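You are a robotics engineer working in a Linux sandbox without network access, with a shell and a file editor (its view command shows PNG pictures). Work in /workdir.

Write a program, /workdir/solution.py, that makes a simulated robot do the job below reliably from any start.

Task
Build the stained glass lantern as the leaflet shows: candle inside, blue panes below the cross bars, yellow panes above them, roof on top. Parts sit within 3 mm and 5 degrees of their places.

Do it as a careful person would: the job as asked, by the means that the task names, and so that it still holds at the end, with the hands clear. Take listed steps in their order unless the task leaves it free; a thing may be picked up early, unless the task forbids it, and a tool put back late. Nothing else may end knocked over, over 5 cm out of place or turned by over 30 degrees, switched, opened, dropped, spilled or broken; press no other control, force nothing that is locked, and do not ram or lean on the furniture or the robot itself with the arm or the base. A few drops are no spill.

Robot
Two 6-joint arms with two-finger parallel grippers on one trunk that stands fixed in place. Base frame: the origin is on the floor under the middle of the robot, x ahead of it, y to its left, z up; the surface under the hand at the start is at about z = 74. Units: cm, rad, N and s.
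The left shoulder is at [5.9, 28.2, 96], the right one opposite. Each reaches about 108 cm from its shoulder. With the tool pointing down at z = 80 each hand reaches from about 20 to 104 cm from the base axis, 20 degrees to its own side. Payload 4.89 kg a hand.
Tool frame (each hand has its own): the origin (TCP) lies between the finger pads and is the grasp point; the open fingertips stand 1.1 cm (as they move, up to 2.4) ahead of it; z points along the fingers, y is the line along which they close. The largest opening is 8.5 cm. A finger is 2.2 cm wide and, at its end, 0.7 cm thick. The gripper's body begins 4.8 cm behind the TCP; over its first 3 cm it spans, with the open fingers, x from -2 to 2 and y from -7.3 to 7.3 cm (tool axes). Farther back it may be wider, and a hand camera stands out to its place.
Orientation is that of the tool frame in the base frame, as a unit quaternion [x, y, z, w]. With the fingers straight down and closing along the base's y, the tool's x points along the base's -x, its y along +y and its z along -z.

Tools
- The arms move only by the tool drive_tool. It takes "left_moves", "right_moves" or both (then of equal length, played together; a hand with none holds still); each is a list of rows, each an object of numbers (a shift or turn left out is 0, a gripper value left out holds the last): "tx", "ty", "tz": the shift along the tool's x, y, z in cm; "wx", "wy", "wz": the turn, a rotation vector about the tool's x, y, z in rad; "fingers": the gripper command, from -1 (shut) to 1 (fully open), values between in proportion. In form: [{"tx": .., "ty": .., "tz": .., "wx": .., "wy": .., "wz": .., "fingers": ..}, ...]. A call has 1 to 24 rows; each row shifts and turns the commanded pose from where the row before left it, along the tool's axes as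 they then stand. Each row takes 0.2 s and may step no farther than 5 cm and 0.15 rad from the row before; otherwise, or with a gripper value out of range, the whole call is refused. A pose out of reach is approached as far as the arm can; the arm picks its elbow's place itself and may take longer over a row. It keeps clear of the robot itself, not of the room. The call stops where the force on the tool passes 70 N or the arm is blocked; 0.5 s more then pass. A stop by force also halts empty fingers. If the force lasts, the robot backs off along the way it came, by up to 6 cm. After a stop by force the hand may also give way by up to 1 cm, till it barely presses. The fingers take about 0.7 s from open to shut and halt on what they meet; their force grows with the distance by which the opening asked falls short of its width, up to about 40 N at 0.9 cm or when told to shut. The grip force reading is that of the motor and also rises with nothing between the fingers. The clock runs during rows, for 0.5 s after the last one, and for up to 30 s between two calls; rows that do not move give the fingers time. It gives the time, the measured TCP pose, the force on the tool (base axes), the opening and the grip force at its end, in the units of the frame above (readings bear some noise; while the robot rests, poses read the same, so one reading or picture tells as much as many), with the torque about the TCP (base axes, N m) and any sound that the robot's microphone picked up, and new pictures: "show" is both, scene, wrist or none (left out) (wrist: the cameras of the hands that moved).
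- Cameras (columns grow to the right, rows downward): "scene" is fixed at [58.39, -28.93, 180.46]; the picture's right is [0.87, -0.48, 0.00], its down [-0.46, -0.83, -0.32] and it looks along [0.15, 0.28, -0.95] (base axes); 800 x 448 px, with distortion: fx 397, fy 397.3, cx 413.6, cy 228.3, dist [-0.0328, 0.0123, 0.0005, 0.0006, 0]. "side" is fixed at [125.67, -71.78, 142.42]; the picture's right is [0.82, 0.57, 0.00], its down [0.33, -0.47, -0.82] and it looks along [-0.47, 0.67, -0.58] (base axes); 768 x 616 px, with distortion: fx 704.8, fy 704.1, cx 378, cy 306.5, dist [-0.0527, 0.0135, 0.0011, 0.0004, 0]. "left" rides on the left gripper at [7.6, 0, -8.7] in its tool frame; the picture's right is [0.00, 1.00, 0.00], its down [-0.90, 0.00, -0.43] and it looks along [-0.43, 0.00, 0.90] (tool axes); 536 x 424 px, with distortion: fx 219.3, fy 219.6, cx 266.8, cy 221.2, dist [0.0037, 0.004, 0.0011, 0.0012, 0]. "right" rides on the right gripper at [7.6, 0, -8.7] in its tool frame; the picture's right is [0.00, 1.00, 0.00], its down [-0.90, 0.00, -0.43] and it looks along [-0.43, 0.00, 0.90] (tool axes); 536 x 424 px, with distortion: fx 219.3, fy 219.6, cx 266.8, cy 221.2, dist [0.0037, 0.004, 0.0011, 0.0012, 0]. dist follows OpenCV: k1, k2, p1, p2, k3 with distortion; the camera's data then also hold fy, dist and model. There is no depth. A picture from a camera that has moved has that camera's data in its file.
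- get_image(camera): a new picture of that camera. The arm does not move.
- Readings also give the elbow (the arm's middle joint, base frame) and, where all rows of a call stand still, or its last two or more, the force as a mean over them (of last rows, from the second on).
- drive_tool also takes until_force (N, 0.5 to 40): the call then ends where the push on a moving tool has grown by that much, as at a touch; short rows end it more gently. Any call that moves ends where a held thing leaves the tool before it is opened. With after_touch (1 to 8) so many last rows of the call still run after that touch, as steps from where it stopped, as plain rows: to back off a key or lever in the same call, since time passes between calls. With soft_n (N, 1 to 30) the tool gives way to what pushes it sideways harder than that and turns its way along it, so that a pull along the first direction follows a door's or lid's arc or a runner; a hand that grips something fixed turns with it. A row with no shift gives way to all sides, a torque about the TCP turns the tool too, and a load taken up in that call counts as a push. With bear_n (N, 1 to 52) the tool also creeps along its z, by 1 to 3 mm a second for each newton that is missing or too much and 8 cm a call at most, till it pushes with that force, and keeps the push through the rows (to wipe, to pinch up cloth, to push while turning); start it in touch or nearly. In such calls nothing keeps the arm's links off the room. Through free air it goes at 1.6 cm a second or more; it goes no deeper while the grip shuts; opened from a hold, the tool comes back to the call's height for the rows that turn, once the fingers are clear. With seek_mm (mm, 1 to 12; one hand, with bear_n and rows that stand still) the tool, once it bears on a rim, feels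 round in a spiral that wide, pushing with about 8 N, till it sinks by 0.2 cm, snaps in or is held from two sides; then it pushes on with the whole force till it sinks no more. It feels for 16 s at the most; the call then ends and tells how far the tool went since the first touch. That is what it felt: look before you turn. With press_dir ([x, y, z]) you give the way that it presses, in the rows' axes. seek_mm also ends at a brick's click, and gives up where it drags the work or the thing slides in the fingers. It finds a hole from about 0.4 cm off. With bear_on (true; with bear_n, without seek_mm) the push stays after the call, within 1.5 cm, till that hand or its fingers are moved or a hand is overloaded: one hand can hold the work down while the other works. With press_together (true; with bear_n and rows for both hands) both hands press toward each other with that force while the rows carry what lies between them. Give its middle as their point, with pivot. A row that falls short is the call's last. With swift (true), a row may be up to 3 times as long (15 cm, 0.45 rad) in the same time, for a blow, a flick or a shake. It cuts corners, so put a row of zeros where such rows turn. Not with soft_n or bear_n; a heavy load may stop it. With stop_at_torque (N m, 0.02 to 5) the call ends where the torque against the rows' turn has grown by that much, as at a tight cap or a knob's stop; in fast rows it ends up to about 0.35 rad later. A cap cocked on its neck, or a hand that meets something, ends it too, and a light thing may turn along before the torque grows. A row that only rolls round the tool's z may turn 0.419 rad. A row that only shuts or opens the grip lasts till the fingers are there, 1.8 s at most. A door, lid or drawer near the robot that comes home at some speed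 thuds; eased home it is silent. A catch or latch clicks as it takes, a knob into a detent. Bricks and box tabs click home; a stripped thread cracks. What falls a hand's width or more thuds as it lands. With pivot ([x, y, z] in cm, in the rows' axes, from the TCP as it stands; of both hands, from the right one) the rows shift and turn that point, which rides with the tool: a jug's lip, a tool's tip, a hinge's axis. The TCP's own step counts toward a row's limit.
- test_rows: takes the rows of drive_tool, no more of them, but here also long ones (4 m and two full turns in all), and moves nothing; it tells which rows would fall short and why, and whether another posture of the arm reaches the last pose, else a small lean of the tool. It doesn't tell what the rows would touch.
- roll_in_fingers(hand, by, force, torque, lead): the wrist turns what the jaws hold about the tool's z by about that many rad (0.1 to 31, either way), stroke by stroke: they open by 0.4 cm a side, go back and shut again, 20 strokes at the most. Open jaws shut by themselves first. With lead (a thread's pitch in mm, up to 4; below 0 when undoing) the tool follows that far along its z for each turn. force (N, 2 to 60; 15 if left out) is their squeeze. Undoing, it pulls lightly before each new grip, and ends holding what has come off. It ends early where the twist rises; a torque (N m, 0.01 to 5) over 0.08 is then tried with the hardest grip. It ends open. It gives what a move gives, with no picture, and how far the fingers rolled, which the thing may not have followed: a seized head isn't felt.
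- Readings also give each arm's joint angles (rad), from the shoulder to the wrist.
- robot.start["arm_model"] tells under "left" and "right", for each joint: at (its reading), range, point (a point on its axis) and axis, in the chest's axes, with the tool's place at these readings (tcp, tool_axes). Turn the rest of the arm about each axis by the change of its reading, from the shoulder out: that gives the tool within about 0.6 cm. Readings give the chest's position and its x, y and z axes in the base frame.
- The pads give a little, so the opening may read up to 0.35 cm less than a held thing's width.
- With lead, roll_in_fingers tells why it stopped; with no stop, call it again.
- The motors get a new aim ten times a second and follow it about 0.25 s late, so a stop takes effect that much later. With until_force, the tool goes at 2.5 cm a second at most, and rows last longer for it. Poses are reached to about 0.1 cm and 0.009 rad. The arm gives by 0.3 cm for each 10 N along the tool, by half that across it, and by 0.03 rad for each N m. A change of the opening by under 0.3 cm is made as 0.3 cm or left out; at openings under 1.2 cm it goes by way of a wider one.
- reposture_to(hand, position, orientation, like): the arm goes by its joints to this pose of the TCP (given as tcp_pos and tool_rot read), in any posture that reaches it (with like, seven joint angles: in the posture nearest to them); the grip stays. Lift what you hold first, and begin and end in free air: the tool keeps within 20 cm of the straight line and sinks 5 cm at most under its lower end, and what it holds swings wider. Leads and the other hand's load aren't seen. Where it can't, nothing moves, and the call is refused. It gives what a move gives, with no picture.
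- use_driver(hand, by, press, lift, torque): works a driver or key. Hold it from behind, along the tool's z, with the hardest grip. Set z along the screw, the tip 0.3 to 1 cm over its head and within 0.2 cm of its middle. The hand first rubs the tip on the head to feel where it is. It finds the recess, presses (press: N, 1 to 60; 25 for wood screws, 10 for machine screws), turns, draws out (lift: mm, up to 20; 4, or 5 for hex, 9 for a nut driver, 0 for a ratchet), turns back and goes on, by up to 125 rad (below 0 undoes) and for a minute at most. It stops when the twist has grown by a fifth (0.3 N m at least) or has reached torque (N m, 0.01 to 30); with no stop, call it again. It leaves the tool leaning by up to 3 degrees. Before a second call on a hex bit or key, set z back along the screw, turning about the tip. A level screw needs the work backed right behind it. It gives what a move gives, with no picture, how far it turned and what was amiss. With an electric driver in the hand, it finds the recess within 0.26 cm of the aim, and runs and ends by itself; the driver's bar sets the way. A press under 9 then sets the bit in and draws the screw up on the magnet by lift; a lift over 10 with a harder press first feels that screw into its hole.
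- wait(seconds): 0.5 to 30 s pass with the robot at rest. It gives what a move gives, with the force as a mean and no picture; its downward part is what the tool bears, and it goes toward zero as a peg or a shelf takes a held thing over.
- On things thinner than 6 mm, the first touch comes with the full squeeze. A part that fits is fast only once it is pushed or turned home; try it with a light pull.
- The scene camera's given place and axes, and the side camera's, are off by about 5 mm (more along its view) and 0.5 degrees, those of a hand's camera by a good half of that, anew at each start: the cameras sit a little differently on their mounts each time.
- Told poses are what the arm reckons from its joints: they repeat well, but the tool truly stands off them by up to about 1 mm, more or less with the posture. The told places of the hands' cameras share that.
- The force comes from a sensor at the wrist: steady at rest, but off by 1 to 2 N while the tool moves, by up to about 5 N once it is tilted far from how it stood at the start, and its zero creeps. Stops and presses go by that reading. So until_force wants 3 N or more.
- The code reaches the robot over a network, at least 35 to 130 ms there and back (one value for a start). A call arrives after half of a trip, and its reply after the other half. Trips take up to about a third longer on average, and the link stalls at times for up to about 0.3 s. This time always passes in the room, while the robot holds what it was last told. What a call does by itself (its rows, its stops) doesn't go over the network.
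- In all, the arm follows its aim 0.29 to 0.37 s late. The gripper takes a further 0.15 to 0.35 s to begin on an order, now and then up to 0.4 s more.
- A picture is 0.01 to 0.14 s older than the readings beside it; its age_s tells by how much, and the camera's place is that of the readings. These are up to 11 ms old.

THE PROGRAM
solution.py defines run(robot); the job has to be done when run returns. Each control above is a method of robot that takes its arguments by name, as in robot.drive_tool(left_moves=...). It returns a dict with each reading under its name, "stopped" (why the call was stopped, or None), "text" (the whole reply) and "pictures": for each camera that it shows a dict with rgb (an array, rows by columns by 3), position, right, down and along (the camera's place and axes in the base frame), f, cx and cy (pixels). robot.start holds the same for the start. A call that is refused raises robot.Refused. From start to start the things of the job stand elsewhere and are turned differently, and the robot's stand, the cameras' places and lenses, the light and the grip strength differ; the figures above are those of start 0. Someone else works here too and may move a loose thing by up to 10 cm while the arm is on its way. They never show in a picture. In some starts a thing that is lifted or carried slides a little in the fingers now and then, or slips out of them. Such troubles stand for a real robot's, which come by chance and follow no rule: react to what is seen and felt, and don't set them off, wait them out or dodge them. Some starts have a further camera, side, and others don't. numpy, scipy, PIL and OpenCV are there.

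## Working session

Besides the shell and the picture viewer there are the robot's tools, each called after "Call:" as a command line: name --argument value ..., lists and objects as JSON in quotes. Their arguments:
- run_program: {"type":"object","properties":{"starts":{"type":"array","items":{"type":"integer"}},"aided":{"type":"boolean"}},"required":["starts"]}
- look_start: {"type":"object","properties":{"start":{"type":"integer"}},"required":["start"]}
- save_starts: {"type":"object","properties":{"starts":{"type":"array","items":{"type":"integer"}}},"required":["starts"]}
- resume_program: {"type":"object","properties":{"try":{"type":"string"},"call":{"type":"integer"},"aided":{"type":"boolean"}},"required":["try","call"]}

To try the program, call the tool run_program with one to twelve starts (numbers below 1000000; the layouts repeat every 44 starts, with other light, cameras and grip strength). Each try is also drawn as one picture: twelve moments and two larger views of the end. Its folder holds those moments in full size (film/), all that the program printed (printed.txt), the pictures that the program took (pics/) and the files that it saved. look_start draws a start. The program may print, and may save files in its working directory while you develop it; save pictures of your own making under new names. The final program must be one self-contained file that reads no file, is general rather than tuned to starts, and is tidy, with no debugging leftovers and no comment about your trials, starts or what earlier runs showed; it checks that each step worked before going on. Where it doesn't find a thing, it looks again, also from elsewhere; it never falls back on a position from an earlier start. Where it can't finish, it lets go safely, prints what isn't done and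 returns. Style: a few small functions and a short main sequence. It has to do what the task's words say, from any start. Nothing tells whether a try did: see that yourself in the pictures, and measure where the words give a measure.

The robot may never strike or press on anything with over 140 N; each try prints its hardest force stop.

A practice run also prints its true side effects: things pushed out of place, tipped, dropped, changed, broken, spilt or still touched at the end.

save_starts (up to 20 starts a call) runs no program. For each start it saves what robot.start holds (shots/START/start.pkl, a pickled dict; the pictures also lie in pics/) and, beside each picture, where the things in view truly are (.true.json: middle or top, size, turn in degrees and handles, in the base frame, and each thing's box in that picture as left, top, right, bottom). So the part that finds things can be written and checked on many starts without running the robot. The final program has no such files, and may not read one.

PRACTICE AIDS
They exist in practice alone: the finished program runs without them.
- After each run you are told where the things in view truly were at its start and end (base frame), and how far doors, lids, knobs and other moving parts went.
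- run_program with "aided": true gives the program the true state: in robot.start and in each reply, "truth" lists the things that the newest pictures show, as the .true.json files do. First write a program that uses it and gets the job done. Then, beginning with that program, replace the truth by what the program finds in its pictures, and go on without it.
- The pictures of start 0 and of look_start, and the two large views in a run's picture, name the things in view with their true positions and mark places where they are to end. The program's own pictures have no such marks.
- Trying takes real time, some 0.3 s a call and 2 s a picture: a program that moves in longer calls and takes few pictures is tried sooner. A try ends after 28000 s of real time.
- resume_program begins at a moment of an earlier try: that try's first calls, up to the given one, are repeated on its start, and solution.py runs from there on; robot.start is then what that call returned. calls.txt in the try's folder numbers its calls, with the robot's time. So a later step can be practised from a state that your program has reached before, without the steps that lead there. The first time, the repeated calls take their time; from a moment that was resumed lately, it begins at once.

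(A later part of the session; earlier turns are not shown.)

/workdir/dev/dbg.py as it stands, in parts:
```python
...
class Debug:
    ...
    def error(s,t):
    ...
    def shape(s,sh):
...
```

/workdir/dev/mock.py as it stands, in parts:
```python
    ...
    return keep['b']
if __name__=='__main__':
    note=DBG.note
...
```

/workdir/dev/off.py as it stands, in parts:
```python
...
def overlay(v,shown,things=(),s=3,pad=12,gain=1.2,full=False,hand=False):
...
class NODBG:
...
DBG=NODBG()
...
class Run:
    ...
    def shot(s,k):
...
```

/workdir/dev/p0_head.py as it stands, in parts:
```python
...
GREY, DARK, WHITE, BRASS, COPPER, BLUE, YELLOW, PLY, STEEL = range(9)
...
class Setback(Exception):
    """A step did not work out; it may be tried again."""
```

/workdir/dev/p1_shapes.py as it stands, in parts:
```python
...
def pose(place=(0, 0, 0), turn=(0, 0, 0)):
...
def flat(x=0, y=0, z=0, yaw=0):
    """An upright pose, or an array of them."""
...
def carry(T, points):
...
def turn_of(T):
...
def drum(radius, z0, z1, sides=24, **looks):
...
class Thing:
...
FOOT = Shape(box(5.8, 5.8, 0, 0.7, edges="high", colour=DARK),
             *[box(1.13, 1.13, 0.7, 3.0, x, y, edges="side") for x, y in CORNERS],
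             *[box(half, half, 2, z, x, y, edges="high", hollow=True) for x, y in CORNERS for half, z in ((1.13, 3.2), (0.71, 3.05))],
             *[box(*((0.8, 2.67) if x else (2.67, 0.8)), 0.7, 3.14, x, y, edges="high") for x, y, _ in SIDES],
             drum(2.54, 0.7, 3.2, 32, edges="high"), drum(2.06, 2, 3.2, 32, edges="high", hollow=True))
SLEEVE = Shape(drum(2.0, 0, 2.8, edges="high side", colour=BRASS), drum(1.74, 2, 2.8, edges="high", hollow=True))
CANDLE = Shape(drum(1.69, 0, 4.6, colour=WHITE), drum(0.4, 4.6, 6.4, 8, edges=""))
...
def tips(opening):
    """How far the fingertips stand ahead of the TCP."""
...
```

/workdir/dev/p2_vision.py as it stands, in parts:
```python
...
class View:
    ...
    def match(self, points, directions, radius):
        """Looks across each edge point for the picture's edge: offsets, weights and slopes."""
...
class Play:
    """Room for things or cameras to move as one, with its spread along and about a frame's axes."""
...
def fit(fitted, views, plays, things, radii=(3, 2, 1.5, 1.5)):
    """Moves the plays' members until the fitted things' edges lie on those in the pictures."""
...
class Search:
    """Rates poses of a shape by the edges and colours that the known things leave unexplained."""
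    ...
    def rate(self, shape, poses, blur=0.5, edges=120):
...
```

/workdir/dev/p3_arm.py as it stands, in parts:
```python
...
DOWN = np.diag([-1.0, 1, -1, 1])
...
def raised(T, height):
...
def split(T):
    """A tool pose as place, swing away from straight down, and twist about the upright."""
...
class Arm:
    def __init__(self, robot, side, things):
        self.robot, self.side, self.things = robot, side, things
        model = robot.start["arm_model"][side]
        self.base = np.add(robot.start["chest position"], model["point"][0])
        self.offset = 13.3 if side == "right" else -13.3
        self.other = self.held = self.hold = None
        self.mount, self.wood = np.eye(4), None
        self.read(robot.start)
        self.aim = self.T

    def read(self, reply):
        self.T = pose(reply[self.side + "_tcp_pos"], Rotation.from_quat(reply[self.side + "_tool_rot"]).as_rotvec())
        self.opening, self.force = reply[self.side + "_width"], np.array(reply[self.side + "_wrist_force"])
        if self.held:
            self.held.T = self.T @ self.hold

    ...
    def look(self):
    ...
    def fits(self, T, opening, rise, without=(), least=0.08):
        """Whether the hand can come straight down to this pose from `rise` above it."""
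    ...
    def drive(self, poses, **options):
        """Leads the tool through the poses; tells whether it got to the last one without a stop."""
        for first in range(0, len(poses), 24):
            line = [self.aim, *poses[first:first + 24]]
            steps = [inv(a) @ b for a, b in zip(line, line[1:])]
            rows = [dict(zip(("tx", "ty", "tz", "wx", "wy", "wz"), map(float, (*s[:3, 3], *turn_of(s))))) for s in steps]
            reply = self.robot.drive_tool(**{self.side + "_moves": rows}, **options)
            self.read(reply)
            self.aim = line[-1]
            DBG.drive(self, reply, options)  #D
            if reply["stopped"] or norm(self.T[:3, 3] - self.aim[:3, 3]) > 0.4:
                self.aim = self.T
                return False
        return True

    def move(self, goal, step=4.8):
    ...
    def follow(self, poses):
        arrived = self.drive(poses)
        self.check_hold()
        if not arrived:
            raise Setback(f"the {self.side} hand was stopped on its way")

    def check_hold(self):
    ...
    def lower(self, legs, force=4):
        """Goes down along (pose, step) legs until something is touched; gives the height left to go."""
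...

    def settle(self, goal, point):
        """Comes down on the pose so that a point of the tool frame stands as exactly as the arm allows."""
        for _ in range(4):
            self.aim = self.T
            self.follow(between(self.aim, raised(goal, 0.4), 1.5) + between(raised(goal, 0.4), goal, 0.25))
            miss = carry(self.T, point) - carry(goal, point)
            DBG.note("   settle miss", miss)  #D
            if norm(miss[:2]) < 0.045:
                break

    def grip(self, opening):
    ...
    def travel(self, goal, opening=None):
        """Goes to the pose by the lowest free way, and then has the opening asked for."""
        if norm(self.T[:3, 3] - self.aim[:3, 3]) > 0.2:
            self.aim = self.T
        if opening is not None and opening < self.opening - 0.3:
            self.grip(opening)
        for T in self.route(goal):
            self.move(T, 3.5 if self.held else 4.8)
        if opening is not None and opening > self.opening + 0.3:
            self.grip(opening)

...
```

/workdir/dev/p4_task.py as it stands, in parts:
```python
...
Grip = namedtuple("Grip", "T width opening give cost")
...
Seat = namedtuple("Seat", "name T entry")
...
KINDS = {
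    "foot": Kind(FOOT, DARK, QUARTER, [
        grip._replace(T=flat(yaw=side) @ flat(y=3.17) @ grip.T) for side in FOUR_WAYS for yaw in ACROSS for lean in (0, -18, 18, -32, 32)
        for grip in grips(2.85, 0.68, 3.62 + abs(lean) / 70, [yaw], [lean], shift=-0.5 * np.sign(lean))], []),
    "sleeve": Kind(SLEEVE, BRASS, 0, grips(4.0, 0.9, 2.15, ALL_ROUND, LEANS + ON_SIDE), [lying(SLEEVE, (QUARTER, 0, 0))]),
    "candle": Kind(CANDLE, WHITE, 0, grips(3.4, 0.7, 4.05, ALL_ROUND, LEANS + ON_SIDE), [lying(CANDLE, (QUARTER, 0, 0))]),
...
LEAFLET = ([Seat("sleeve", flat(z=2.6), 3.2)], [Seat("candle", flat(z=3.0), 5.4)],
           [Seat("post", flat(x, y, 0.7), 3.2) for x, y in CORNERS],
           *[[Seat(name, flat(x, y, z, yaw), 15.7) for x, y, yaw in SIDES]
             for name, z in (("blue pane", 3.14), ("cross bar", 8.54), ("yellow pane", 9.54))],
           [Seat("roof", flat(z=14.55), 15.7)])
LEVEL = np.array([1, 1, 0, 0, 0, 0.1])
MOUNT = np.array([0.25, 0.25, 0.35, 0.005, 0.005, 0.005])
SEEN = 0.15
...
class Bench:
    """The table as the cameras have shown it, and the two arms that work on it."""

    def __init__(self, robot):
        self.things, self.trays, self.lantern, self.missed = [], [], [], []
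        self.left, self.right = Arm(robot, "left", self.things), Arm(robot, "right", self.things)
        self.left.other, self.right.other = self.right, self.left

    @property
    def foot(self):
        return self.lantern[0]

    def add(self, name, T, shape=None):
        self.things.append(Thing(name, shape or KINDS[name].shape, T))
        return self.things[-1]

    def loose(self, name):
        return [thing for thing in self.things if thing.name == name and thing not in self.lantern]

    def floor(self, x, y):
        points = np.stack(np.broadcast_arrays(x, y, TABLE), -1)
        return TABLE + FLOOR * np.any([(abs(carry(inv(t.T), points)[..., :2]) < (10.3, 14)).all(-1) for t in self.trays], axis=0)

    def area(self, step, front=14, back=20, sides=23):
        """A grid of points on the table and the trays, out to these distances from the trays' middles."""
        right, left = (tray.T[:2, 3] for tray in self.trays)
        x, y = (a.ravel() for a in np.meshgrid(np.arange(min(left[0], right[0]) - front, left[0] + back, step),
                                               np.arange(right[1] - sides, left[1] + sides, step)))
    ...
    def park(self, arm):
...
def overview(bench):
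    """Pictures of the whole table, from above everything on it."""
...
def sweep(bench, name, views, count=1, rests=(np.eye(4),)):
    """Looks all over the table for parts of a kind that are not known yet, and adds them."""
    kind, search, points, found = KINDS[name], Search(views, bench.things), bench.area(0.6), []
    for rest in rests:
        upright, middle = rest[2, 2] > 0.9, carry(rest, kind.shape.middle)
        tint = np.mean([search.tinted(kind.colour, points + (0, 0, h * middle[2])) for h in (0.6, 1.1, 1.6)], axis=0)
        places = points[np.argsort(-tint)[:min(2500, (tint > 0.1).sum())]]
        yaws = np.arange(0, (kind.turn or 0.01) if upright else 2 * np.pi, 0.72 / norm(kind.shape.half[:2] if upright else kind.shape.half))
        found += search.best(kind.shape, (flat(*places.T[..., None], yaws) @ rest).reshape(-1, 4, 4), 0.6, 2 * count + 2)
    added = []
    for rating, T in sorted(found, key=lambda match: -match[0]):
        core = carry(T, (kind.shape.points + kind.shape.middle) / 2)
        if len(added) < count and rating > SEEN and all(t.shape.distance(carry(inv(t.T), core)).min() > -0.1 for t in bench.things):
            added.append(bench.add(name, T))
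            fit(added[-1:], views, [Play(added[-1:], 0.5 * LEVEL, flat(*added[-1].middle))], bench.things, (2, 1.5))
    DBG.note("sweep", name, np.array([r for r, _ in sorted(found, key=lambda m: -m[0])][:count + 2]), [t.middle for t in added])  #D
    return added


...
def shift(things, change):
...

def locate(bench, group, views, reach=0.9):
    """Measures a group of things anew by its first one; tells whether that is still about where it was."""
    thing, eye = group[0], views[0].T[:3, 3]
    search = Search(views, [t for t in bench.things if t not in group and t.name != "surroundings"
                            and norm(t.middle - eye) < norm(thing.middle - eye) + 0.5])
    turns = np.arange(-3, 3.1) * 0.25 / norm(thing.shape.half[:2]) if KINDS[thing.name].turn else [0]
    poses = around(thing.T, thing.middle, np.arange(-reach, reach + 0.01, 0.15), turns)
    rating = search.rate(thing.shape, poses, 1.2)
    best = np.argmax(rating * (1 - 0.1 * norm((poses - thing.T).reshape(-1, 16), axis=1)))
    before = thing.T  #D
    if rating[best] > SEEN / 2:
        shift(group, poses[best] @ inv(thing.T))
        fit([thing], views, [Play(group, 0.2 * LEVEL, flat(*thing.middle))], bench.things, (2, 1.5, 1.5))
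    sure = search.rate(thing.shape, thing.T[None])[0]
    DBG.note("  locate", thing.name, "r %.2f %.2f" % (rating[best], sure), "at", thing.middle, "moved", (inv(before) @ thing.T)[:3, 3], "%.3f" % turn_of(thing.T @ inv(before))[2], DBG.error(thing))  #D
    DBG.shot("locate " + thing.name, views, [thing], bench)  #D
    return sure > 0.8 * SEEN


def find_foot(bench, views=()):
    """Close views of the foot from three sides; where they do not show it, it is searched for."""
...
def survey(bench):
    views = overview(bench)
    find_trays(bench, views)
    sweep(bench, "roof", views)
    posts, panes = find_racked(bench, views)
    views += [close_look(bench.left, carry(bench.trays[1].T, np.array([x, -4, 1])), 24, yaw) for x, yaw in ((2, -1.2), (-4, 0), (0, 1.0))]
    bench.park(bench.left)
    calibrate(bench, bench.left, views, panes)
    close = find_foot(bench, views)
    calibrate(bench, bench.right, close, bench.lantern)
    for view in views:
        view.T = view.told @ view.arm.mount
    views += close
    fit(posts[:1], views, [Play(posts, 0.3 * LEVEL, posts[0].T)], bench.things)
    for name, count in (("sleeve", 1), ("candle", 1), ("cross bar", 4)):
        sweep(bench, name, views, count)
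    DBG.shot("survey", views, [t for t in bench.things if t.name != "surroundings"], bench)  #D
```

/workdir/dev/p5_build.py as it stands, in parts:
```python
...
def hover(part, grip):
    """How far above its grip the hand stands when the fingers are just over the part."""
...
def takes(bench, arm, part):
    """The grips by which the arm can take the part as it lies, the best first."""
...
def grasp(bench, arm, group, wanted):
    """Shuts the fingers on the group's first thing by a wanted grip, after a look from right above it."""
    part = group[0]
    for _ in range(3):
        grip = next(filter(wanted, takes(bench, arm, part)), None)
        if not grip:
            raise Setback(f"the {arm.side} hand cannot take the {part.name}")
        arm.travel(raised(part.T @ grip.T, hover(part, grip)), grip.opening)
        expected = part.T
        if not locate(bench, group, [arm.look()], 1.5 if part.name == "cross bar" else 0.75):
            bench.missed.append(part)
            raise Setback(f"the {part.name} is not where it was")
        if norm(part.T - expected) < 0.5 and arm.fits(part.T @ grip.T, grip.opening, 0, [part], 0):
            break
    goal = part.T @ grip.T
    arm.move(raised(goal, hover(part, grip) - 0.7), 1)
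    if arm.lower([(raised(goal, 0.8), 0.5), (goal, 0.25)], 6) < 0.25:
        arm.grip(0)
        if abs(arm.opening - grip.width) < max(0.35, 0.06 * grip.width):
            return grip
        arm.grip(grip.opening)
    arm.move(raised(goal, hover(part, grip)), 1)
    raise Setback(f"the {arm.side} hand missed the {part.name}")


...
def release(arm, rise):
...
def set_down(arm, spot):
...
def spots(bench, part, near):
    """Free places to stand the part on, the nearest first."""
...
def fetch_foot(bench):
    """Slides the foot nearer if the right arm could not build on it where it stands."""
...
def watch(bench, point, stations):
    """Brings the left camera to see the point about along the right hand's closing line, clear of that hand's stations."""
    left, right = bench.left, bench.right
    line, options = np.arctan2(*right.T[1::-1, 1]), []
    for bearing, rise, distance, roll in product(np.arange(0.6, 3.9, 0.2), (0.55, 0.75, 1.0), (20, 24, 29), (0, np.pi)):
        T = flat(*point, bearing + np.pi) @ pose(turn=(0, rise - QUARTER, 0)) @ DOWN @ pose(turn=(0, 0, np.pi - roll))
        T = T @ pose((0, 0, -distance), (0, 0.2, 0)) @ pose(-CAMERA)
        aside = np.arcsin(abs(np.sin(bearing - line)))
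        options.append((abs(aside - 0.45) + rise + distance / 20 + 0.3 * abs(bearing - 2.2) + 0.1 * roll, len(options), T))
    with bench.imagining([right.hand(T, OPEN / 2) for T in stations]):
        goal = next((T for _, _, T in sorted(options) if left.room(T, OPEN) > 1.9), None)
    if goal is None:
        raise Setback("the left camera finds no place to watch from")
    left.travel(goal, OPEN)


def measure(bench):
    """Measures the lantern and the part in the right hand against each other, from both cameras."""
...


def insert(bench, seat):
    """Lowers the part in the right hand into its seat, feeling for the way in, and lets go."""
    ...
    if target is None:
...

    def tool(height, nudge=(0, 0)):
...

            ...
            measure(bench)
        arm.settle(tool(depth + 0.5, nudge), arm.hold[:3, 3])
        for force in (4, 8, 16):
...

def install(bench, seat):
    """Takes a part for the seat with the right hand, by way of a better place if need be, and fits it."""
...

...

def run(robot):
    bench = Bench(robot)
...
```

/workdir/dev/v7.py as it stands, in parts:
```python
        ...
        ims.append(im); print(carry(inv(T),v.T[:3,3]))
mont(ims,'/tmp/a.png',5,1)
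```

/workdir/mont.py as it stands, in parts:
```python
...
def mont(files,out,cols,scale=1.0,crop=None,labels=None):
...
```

```bash
cd /workdir/runs; f() { grep -v "^ \+\(File\|~\|\^\)\|settle\|grip right\|^    [a-z]" $1 | sed 's/side \[.*own \[[^]]*\]//; s/ c[0-9]* / /; s/  */ /g' | cut -c1-210; }; echo ==0; f 009_start0/out.txt | grep -A100 "install post" | tail -22; echo ==13; f 009_start13/out.txt | tail -22; echo ==8; f 009_start8/out.txt | sed -n '21,42p'; echo ==5;  f 009_start5/out.txt | tail -8; echo ==12; f 009_start12/out.txt | tail -14
```

```text
==0
121 205s locate foot r 0.23 0.26 at [ 81.45 -12.47 75.6 ] moved [ 0.036 -0.044 -0. ] -0.003 [ERR [-0.052 -0.068 -0. ]]
121 205s measure post r 0.25 [-0.15 0. 0.15 0. -0.02 0. ] hold [-0.123 0.011 0.149] [ 0. -0.003 -0. ] [ERR [-0.006 -0.056 -0.139]] [ERR [-0.052 -0.096 -0. ]]
123 211s drive r [85.47 -9.03 88.05] miss [0.038 0.004 0.36 ] F [-0.1 -0.2 -0.1] w 1.4 STOP
123 211s lowered post left -0.04 of 2.50 [0 0] 4 [-0.1 -0.2 -0.1]
126 219s install post [ 79.08 -38.43 82.1 ] to [-3.8 3.8 0.7]
127 222s drive r [ 79.09 -38.3 93.34] miss [ 0.012 0.126 -0.16 ] F [ 0.4 0.7 -0.3] w 2.39 
129 224s locate post r 0.28 0.43 at [ 78.93 -38.47 82.1 ] moved [-0.145 -0.042 -0. ] 0.000 [ERR [-0.166 -0.068 -0. ]]
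131 228s drive r [ 78.94 -38.45 87.72] miss [ 0.006 0.018 -0.18 ] F [-0.4 -0.1 0.2] w 3.2 
133 231s drive r [ 78.92 -38.45 90.9 ] miss [-0.014 0.018 -0.2 ] F [-0.1 0. -0.9] w 1.4 
139 240s locate foot r 0.19 0.21 at [ 81.48 -12.45 75.6 ] moved [ 0.047 -0.024 -0. ] -0.010 [ERR [-0.024 -0.051 -0. ]]
139 240s measure post r 0.22 [0. 0. 0. 0. 0. 0.] hold [ 0.019 0.009 -0.115] [0.001 0.001 0. ] [ERR [-0.099 -0.041 0.116]] [ERR [-0.116 -0.092 -0. ]]
141 245s drive r [ 77.31 -15.94 87.92] miss [0.038 0.007 0.606] F [-0.5 0.3 0.2] w 1.4 STOP
141 245s lowered post left 0.21 of 2.50 [0 0] 4 [-0.5 0.3 0.2]
142 247s drive r [ 77.31 -15.94 87.92] miss [0.038 0.007 0.606] F [0.2 0.5 0.5] w 1.4 STOP
142 247s lowered post left 0.21 of 2.50 [0 0] 8 [0.2 0.5 0.5]
143 248s drive r [ 77.33 -15.92 87.92] miss [0.058 0.027 0.606] F [-1.4 1.9 11.2] w 1.4 
143 248s lowered post left 0.21 of 2.50 [0 0] 16 [-1.4 1.9 11.2]
144 250s drive r [ 77.29 -15.97 90.45] miss [ 0.018 -0.023 -0.664] F [-0.2 0.3 -1.1] w 1.4 
144 250s Traceback (most recent call last):
<run_path>.Setback: the right hand was stopped on its way

144 250s END
==13
118 196s drive l [56.19 26.02 99.88] miss [ 0.192 0.174 -0.12 ] F [ 0.2 -0.1 0.4] w 8.52 
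118 196s install post [ 70.73 -50.28 82.1 ] to [ 3.8 -3.8 0.7]
121 199s locate post r 0.23 0.34 at [ 70.85 -50.27 82.1 ] moved [0.129 0.006 0. ] 0.004 [ERR [-0.145 0.026 0. ]]
123 204s drive r [ 70.89 -50.28 87.92] miss [ 0.035 -0.006 0.02 ] F [-0.7 -0.2 0.4] w 3.2 
126 213s drive r [ 81.8 -12.3 99.74] miss [-0.105 0.037 -0.167] F [-0.3 0. -0.6] w 1.4 
131 219s locate foot r 0.24 0.27 at [ 82.57 -16.49 75.6 ] moved [-0.313 0.034 -0. ] 0.006 [ERR [-0.129 -0.29 0. ]]
131 219s measure post r 0.25 [0.15 0. 0. 0. 0. 0. ] hold [0.117 0.003 0.009] [-0.001 0.001 -0. ] [ERR [-0.336 0.007 -0.02 ]] [ERR [-0.181 -0.127 -0. ]]
133 223s drive r [ 87.44 -13.65 90.37] miss [0.04 0.09 2.74] F [-0.4 1.1 -0.1] w 1.4 STOP
133 223s lowered post left 2.34 of 2.50 [0 0] 4 [-0.4 1.1 -0.1]
139 232s drive r [ 87.42 -13.69 90.21] miss [0.02 0.05 2.58] F [ 0.1 0.7 -0.4] w 1.4 STOP
139 232s lowered post left 2.18 of 2.50 [0 0] 4 [ 0.1 0.7 -0.4]
145 241s drive r [ 87.47 -13.48 89.38] miss [0.01 0.06 1.75] F [-0.1 0.8 -2.7] w 1.4 STOP
145 241s lowered post left 1.35 of 2.50 [0.2 0] 4 [-0.1 0.8 -2.7]
146 243s drive r [ 87.45 -13.5 88.9 ] miss [-0.01 0.04 1.27] F [-0.5 -0.4 -1.6] w 1.4 STOP
146 243s lowered post left 0.87 of 2.50 [0.2 0] 8 [-0.5 -0.4 -1.6]
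147 245s drive r [ 87.44 -13.47 88.36] miss [-0.018 0.072 0.731] F [-2.8 1.4 10.5] w 1.4 
147 245s lowered post left 0.33 of 2.50 [0.2 0] 16 [-2.8 1.4 10.5]
148 246s drive r [ 87.42 -13.51 90.72] miss [-0.038 0.032 -0.709] F [-0.3 0.2 -1.4] w 1.4 
148 246s Traceback (most recent call last):
<run_path>.Setback: the right hand was stopped on its way

148 246s END
==8
33 43s restage cross bar [ 79.2 -19.93 74.5 ] by right to [ 84.97 -13.07 74.6 ] [0.]
36 51s locate cross bar r 0.37 0.54 at [ 79.66 -19.83 74.5 ] moved [0.475 0.023 0. ] 0.004 [ERR [ 0.461 0.07 -0. ]]
38 54s drive r [ 79.64 -19.9 76.58] miss [-0.021 -0.07 -0.02 ] F [-0.2 -0.4 0.2] w 2.08 
43 63s drive r [ 84.86 -13.09 77.17] miss [-0.076 -0.02 0.39 ] F [-0.2 0.2 0.5] w 0.88 STOP
49 72s locate foot r 0.29 0.36 at [ 92.15 -24.71 75.6 ] moved [0.012 0.031 0. ] 0.000 [ERR [ 0.051 -0.008 -0. ]]
51 75s drive r [ 92.13 -27.92 79.11] miss [-0.093 -0.043 0.053] F [-0.1 -0.1 -0.1] w 4.16 
52 77s drag [ 92.15 -24.71 75.6 ] to [ 85.14 -25.74 74. ] turn [-0.] right 9
53 80s drive r [ 85.31 -28.91 79.02] miss [ 0.099 -0.002 -0.037] F [5.9 1. 0. ] w 2.85 
58 88s locate foot r 0.29 0.36 at [ 85.3 -25.67 75.6 ] moved [0.002 0.068 0. ] 0.000 [ERR [0.001 0.028 0. ]]
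60 91s locate foot r 0.27 0.37 at [ 85.33 -25.63 75.6 ] moved [0.025 0.043 0. ] 0.000 [ERR [0.026 0.071 0. ]]
62 94s locate foot r 0.28 0.33 at [ 85.28 -25.62 75.6 ] moved [-0.042 0.009 0. ] -0.000 [ERR [-0.016 0.079 0. ]]
62 94s install sleeve [ 79.23 -38.64 76. ] to [0. 0. 2.6]
65 98s locate sleeve r 0.48 0.61 at [ 79.29 -38.59 76. ] moved [0.052 0.041 0. ] 0.000 [ERR [0.085 0.008 0. ]]
67 101s drive r [ 79.24 -38.69 78.09] miss [-0.045 -0.098 0.017] F [0. 0. 0.3] w 5.84 
75 113s locate foot r 0.22 0.28 at [ 85.3 -25.63 75.6 ] moved [ 0.017 -0.006 -0. ] 0.003 [ERR [0.001 0.074 0. ]]
75 113s measure sleeve r 0.30 [-0.15 0. 0.15 0. 0.095 0. ] hold [-0.092 0.009 0.009] [-0. 0.086 -0. ] [ERR [ 0.129 -0.066 -0.039]] [ERR [0.022 0.045 0. ]]
78 118s drive r [ 85.11 -25.65 80.64] miss [0.031 0.017 0.954] F [-0.2 -0.3 0. ] w 3.92 STOP
78 118s lowered sleeve left 0.55 of 0.60 [0 0] 4 [-0.2 -0.3 0. ]
82 124s drive r [ 85.14 -25.68 80.58] miss [ 0.061 -0.013 0.894] F [-0.4 0.1 0.3] w 3.92 STOP
82 124s lowered sleeve left 0.49 of 0.60 [0 0] 4 [-0.4 0.1 0.3]
88 132s drive r [ 85.3 -25.6 80.69] miss [0.02 0.06 1. ] F [-0.4 0. 0.3] w 3.92 STOP
88 132s lowered sleeve left 0.60 of 0.60 [0.2 0] 4 [-0.4 0. 0.3]
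==5
170 316s install blue pane [77.08 9.26 77.3 ] to [3.8 0. 3.14]
175 326s locate blue pane r 0.54 0.77 at [77.17 9.07 77.3 ] moved [-0.192 -0.089 0. ] -0.003 
177 329s drive r [77.26 8.97 80.39] miss [ 0.091 -0.098 -0.01 ] F [-0.4 0.5 -0.2] w 1.8 
183 346s drive l [ 72.69 -11.25 90.21] miss [-0.295 0.786 -0.096] F [-2.1 0.1 -1.5] w 8.52 left hand out of reach, approached as far as the arm can: row 14 (row 14: the arm would meet the robot's body; short by
183 346s Traceback (most recent call last):
<run_path>.Setback: the left hand was stopped on its way

183 346s END
==12
33 48s sweep cross bar [0.372 0.36 0.34 0.325 0.281 0.124] [[74.4 8.76 75.1 ] [82.41 16.07 75.1 ] [82.15 7.13 75.1 ] [90.06 8.88 75.1 ]]
36 56s locate foot r 0.31 0.41 at [82.11 -5.88 75.6 ] moved [0.03 0.003 0. ] 0.003 [ERR [ 0.007 -0.076 -0. ]]
38 59s drive r [82.96 -8.99 79.15] miss [-0.046 -0.074 0.093] F [ 0.1 -0.4 -0.1] w 4.24 
39 60s drag [82.11 -5.88 75.6 ] to [78.08 -5.89 74. ] turn [-0.003] right 6
40 63s drive r [79.13 -9.11 79.1 ] miss [ 0.162 -0.18 0.043] F [ 6.2 -2. -0.3] w 2.83 
45 72s locate foot r 0.33 0.44 at [78.26 -6.09 75.6 ] moved [-0.059 -0.008 0. ] -0.006 [ERR [-0.044 -0.087 0. ]]
47 75s locate foot r 0.30 0.38 at [78.24 -6.07 75.6 ] moved [-0.01 0.016 0. ] 0.002 [ERR [-0.058 -0.074 0. ]]
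49 78s locate foot r 0.30 0.38 at [78.23 -6.11 75.6 ] moved [-0.021 -0.035 -0. ] -0.002 [ERR [-0.068 -0.113 0. ]]
49 78s install sleeve [ 76.35 -20.6 76. ] to [0. 0. 2.6]
52 83s locate sleeve r 0.00 0.00 at [ 76.35 -20.6 76. ] moved [-0. 0. 0.] 0.000 
52 83s Traceback (most recent call last):
<run_path>.Setback: the sleeve is not where it was

52 83s END
```

```bash
cd /workdir/dev; grep "out of reach" ../runs/009_start5/out.txt | cut -c1-420; cat > vs.py <<'EOF'
"""view shots: run, call numbers"""
from off import *
ims=[];labs=[]
for a in sys.argv[1:]:
    run,ns=a.split(':'); r=Run(run.replace('_','_start'))
    for n in ns.split(','):
        k=[i for i,s in enumerate(r.shots) if s[1]==int(n)][-1]
        tag,V,things,shown,lan=r.shot(k)
        for v in V: ims.append(overlay(v,shown,things,s=3.2,pad=25)); labs.append(f'{run} {n} {tag} {v.arm.side}')
mont(ims,'/tmp/a.png',min(4,len(ims)),1,labels=labs)
EOF
python vs.py 009_8:75 009_13:131 009_3:104,166
```

```text
183 346s c22    drive l [ 72.69 -11.25  90.21] miss [-0.295  0.786 -0.096] F [-2.1  0.1 -1.5] w 8.52  left hand out of reach, approached as far as the arm can: row 14 (row 14: the arm would meet the robot's body; short by 0.8 cm and 0.035 rad)
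```

View /tmp/a.png

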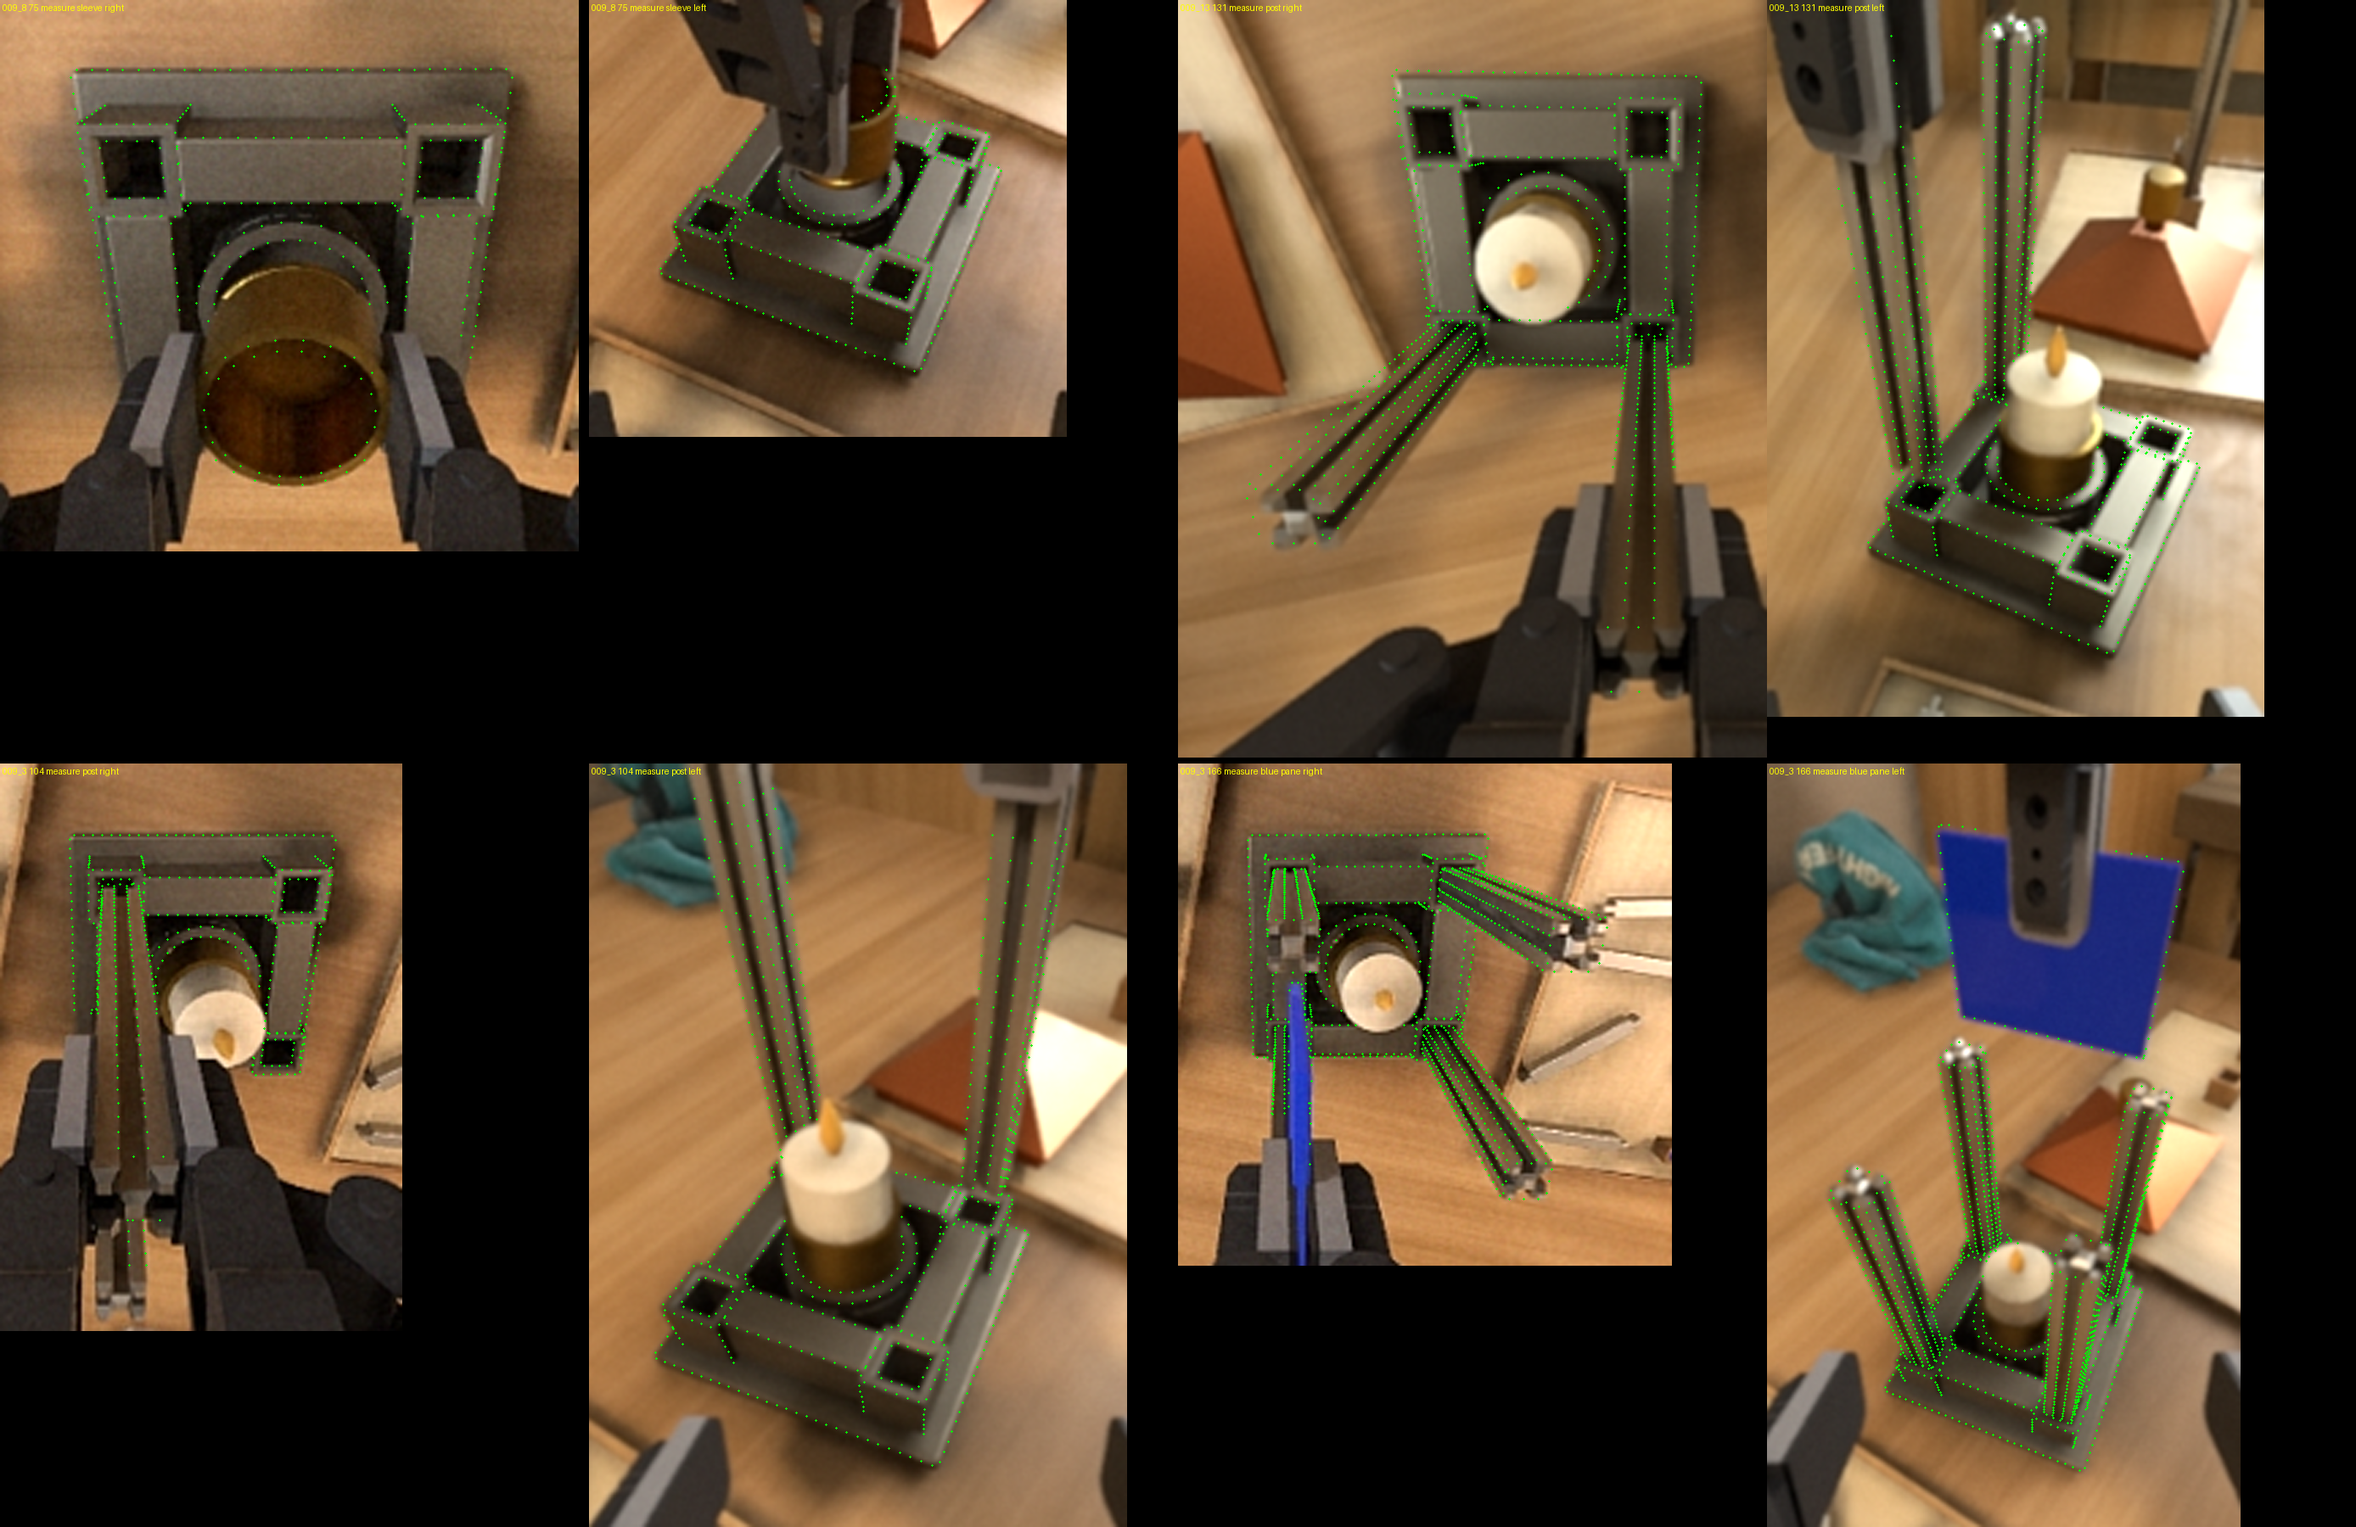

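```bash
cd /workdir/dev; python - <<'EOF'
s=open('p3_arm.py').read()
s=s.replace("""            if reply["stopped"] or norm(self.T[:3, 3] - self.aim[:3, 3]) > 0.4:
""","""            if reply["stopped"] or "out of reach" in reply["text"]:
""")
s=s.replace("""        arrived = self.drive(poses)
        self.check_hold()
        if not arrived:
""","""        self.drive(poses)
        self.check_hold()
        if norm(self.T[:3, 3] - poses[-1][:3, 3]) > 1:
""")
s=s.replace("""        if norm(self.T[:3, 3] - self.aim[:3, 3]) > 0.2:
            self.aim = self.T
""","")
s=s.replace("def settle(self, goal, point):","def settle(self, goal, point, within):").replace("norm(miss[:2]) < 0.045","norm(miss[:2]) < within")
s=s.replace("""            DBG.note("   settle miss", miss)  #D
            if norm(miss[:2]) < within:
                break
""","""            if norm(miss[:2]) < within:
                break
        DBG.note("   settle miss", miss, _)  #D
""")
open('p3_arm.py','w').write(s)

s=open('p1_shapes.py').read()
s=s.replace('drum(2.0, 0, 2.8, edges="high side", colour=BRASS)','drum(2.0, 0, 2.8, colour=BRASS)')
open('p1_shapes.py','w').write(s)

s=open('p4_task.py').read()
s=s.replace('Seat("post", flat(x, y, 0.7), 3.2)','Seat("post", flat(x, y, 0.8), 3.2)').replace("flat(x, y, z, yaw), 15.7)","flat(x, y, z, yaw), 15.8)").replace('("blue pane", 3.14), ("cross bar", 8.54), ("yellow pane", 9.54)','("blue pane", 3.2), ("cross bar", 8.6), ("yellow pane", 9.6)').replace("flat(z=14.55), 15.7","flat(z=14.65), 15.8")
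s=s.replace("def locate(bench, group, views, reach=0.9)","def locate(bench, group, views, reach=1.5)")
s=s.replace("""    added = []
    for rating, T in sorted(found, key=lambda match: -match[0]):
""","""    added, missed = [], [thing.middle for thing in bench.missed if thing.name == name]
    for rating, T in sorted(found, key=lambda match: any(norm(carry(match[1], kind.shape.middle) - m) < 1.5 for m in missed) - match[0]):
""")
open('p4_task.py','w').write(s)

s=open('p5_build.py').read()
s=s.replace("""[arm.look()], 1.5 if part.name == "cross bar" else 0.75):
            bench.missed.append(part)
            raise Setback(f"the {part.name} is not where it was")
""","""[arm.look()]):
            bench.miss(part)
""")
s=s.replace("    arm.move(raised(goal, hover(part, grip) - 0.7), 1)\n","    arm.settle(raised(goal, hover(part, grip) - 0.7), np.zeros(3), (grip.opening - grip.width) / 8)\n")
s=s.replace("np.arange(0.6, 3.9, 0.2)","np.arange(0.6, 2.7, 0.2)").replace("0.3 * abs(bearing - 2.2)","0.3 * abs(bearing - 1.9)")
old=s[s.index("def measure"):s.index("def insert")]
new='''def side_view(bench):
    """A picture from the left camera, with the camera's pose set right by the lantern in it."""
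    view, foot = bench.left.look(), bench.foot
    shifts = np.array([pose(view.T[:3, :2] @ xy) for xy in product(np.arange(-6, 7) * 0.15, repeat=2)])
    rating = Search([view], []).rate(FOOT, shifts @ foot.T, 1, 400)
    view.T = inv(shifts[rating.argmax()]) @ view.T
    play = Play([view], (0.1, 0.1, 0.3, 0.003, 0.003, 0.003))
    fit([foot], [view], [play], bench.things, (2, 1.5))
    fit(bench.frame, [view], [play], bench.things, (2, 1.5))
    DBG.note("  side r %.2f" % rating.max(), (inv(view.told @ view.arm.mount) @ view.T)[:3, 3], play.moved[3:])  #D
    return view if rating.max() > SEEN / 2 else bench.miss(foot)


def measure(bench):
    """Measures the lantern and the part in the right hand against each other, from both cameras."""
    arm, part = bench.right, bench.right.held
    own = arm.look()
    DBG.shot("before " + part.name, [own], [part], bench)  #D
    if part.name != "roof" and not locate(bench, bench.lantern, [own], 0.6):
        bench.miss(bench.foot)
    side = side_view(bench)
    views, pads, before = [own, side], arm.T @ pose((0, 0, tips(arm.width) - 0.9)), part.T
    plays = [Play(bench.lantern, 0.1 * LEVEL, flat(*bench.foot.middle)), Play([side], MOUNT / 3), Play([own], MOUNT / 10)]
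    fit([*bench.frame, part], views, [*plays, Play([part], (0.05, 0.01, 0.02, 0.002, 0.003, 0.002), pads)], bench.things, (2, 1.5, 1.5))
    search, size = Search(views, []), norm(part.shape.half)
    slides = np.array([(x, 0, z, 0, turn / size, 0) for x, z, turn in product(np.arange(-7, 8) * 0.15, repeat=3)])
    poses = np.array([pads @ pose(s[:3], s[3:]) @ inv(pads) @ part.T for s in slides])
    rating, unmoved = search.rate(part.shape, poses, 1), search.rate(part.shape, part.T[None], 1)[0]
    if rating.max() > 1.15 * unmoved:
        part.T = poses[rating.argmax()]
        fit([*bench.frame, part], views, [*plays, Play([part], (0.1, 0.01, 0.1, 0.002, 0.1 / size, 0.002), pads)], bench.things, (2, 1.5, 1.5))
    DBG.note("  measure", part.name, "r %.2f / %.2f" % (unmoved, rating.max()), slides[rating.argmax()][[0, 2, 4]], "SLID" * int(rating.max() > 1.15 * unmoved), (inv(pads) @ part.T @ inv(before) @ pads)[:3, 3], turn_of(inv(pads) @ part.T @ inv(before) @ pads)[1:2], DBG.error(part), DBG.error(bench.foot))  #D
    DBG.shot("measure " + part.name, views, [*bench.frame, part], bench)  #D
    arm.hold = inv(arm.T) @ part.T
    if rating.max() < SEEN / 2:
        raise Setback(f"the {part.name} is not to be seen in the hand")


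def seated(bench, part):
    """Whether the left camera shows the part at the height where it is thought to be."""
    heights = np.arange(-1.5, 4, 0.1)
    view = side_view(bench)
    nearer = [thing for thing in bench.things if thing.name != "surroundings" and thing is not part and thing is not bench.foot
              and norm((thing.middle - view.T[:3, 3])[:2]) < norm((part.middle - view.T[:3, 3])[:2]) - 1]
    rating = Search([view], nearer).rate(part.shape, flat(z=heights) @ part.T, 1)
    DBG.note("  seated", part.name, "r %.2f at0 %.2f h %.1f" % (rating.max(), rating[15], heights[rating.argmax()]), DBG.error(part))  #D
    DBG.shot("seated " + part.name, [view], [part], bench)  #D
    return rating[abs(heights) < 0.25].max() > max(SEEN / 2, 0.85 * rating.max())


'''
s=s.replace(old,new)
old=s[s.index("        arm.settle(tool(depth + 0.5, nudge)"):s.index("def install")]
new='''        arm.settle(tool(depth + 0.5, nudge), arm.hold[:3, 3], 0.06)
        for force in (4, 8, 16):
            height = arm.T[2, 3] - tool(0)[2, 3]
            legs = [(tool(h, nudge), step) for h, step in ((depth - 0.7, 0.15), (0.5, 0.5), (-0.9, 0.15)) if h < min(height, depth)]
            left = arm.lower(legs, force) - 0.9
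            DBG.note("  lowered", part.name, "left %.2f of %.2f" % (left, depth), nudge, force, arm.force)  #D
            if left < 0.12 or (force > 4 and depth - 0.3 < left < depth + 0.3):
                break
        if left < min(0.5, 0.55 * depth):
            part.T = bench.foot.T @ target
            bench.lantern.append(part)
            release(arm, depth + 3)
            return seated(bench, part)
        arm.move(tool(depth + 0.9, nudge), 0.8)
    raise Setback(f"the {part.name} does not go in")


'''
s=s.replace(old,new)
s=s.replace("""    bench.park(bench.left)
    for _ in range(3):
        parts = sorted""","""    bench.park(bench.left)
    if len(bench.lantern) == 1:
        fetch_foot(bench)
    for _ in range(3):
        parts = sorted""")
old=s[s.index("def run(robot)"):]
new='''def put_away(bench, arm):
    """Stands what the hand holds on a free spot."""
    part, grip = arm.held, Grip(inv(arm.hold), arm.width, arm.width + 1, 0, 0)
    for spot in islice(spots(bench, part, (bench.foot.middle + bench.trays[1].middle) / 2), 1500):
        if arm.fits(spot @ grip.T, max(1.3, grip.opening), 5) and any(takes(bench, bench.right, Thing(part.name, part.shape, spot))):
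            return set_down(arm, spot)
    raise Setback(f"there is no room to put the {part.name} down")


def recover(bench):
    """Empties the hands, and searches the table for whatever is no longer where it was."""
    for arm in (bench.left, bench.right):
        if arm.held:
            bench.park(arm.other)
            put_away(bench, arm)
    names = [seat.name for step in LEAFLET for seat in step]
    lacking = {name: names.count(name) - sum(thing.name == name for thing in bench.things) for name in names}
    if bench.foot in bench.missed or any(lacking.values()):
        bench.park(bench.left)
        bench.park(bench.right)
        views = overview(bench)
        if bench.foot in bench.missed:
            find_foot(bench, views)
            bench.missed.remove(bench.foot)
        for name, count in lacking.items():
            if count:
                sweep(bench, name, views, count, [np.eye(4), *KINDS[name].lying])


def persist(bench, seat):
    for attempt in range(5):
        try:
            if attempt:
                recover(bench)
            return install(bench, seat)
        except Setback as setback:
            DBG.note("SETBACK", setback)  #D
            trouble = setback
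    raise trouble


def run(robot):
    bench = Bench(robot)
    survey(bench)
    for step in LEAFLET:
        for seat in sorted(step, key=lambda seat: -norm((bench.foot.T @ seat.T)[:3, 3] - bench.left.base)):
            persist(bench, seat)
    bench.park(bench.left)
    bench.park(bench.right)
'''
s=s.replace(old,new)
open('p5_build.py','w').write(s)
s=open('p4_task.py').read()
s=s.replace('''    def add(self, name, T, shape=None):''','''    @property
    def frame(self):
        return [thing for thing in self.lantern if thing.name in ("foot", "post")]

    def miss(self, thing):
        """Notes that the thing is not where it was."""
        self.missed.append(thing)
        if thing not in self.lantern:
            self.things.remove(thing)
        raise Setback(f"the {thing.name} is not where it was")

    def add(self, name, T, shape=None):''')
open('p4_task.py','w').write(s)
EOF
cat > rm.py <<'EOF'
"""replay measure on recorded views"""
import off; from off import *
class RB:
    start={'arm_model':{s:{'point':[[6,y,0]]} for s,y in(('left',42),('right',-42))},'chest position':[0,0,96],
       **{s+k:v for s in('left','right') for k,v in(('_tcp_pos',[60,0,100]),('_tool_rot',[0,1,0,0]),('_width',8.5),('_wrist_force',[0,0,0]))}}
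def err(t):
    c=[np.array(x['centre']) for x in TR or [] if x['name'].split()[-1]==t.name.split()[-1]]
    e=min((t.middle-x for x in c),key=norm,default=None)
    return e if e is not None and norm(e)<2 else ''
NODBG.error=staticmethod(err)
def replay(r,k):
    global TR
    tag,V,things,shown,lan=r.shot(k); b=Bench(RB); b.things+=things; b.lantern=lan; part=shown[-1]; TR=V[0].truth
    sv={v[0]:v for v in r.shots[[s[2] for s in r.shots].index('survey')][3]}
    for v in V:
        n=[n for n in sv if r.raw[n][2]==v.arm.side][0]; m=inv(r.view(n).told)@sv[n][1]; v.arm.mount=m; v.T=v.told@m
    b.right.look=lambda:V[0]; b.left.look=lambda:V[1]; b.right.T=V[0].hands[0].T; b.right.width=r.raw[V[0].n][4][0][1]; b.right.held=part
    pre=[s for s in r.shots[:k] if s[2].startswith('before')][-1:]
    if pre:
        for t,x in zip(things,pre[0][4]): t.T=x[2]
    else:
        prev=[s for s in r.shots[:k] if s[2]=='locate '+part.name][-1]; shift(lan,[x[2] for x in prev[4] if x[0]=='foot'][0]@inv(b.foot.T))
        e=err(part); f=err(b.foot); m=part.middle-(e-f if len(e) else 0); part.T=flat(*m,split(part.T@DOWN)[5])@pose(-part.shape.middle)
    measure(b); return b,V,part
if __name__=='__main__':
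    note=DBG.note; DBG.note=lambda *a: note(*a) if not a[0].startswith('  locate') else None
    for run in sys.argv[1:]:
        r=Run(run.replace('_','_start')); print('==',run)
        for k,s in enumerate(r.shots):
            if s[2].startswith('measure'): replay(r,k)
EOF
python rm.py 009_{0,3,5,8,13} | sed 's/  */ /g' | paste -sd' ' | sed 's/ side r/\nside r/g; s/ ==/\n==/g' | cut -c1-220
```

```text
== 009_0 
side r 0.12 [-0.6 0.95 -0.59] [-0.001 0. -0.001]  measure sleeve r 0.21 / 0.25 [-0.6 1.05 0.05] SLID [-0.64 0.01 1.08] [0.048] [ 0.51 -0.14 -1.08] [-0.048 -0.118 0. ] 
side r 0.10 [0.068 0. 0.05 ] [ 0.002 0.002 -0.001]  measure candle r 0.25 / 0.25 [0. 0. 0.] [0.011 0.004 0.001] [-0.001] [-0.053 -0.094 -0.004] [-0.057 -0.113 0. ] 
side r 0.15 [0.176 0.027 0.082] [ 0.002 0. -0.001]  measure foot r 0.22 / 0.23 [ 0.3 -0.75 -0.018] [-0.008 0.003 0.007] [0.] [-0.125 -0.118 -0.006] [-0.125 -0.118 -0.006]Traceback (most recent call last):
  File "/workdir/dev/rm.py", line 30, in <module>
    if s[2].startswith('measure'): replay(r,k)
                                   ~~~~~~^^^^^
  File "/workdir/dev/rm.py", line 24, in replay
    measure(b); return b,V,part
    ~~~~~~~^^^
  File "/workdir/dev/p5_build.py", line 213, in measure
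    bench.miss(bench.foot)
    ~~~~~~~~~~^^^^^^^^^^^^
  File "/workdir/dev/p4_task.py", line 76, in miss
    raise Setback(f"the {thing.name} is not where it was")
off.Setback: the post is not where it was
```

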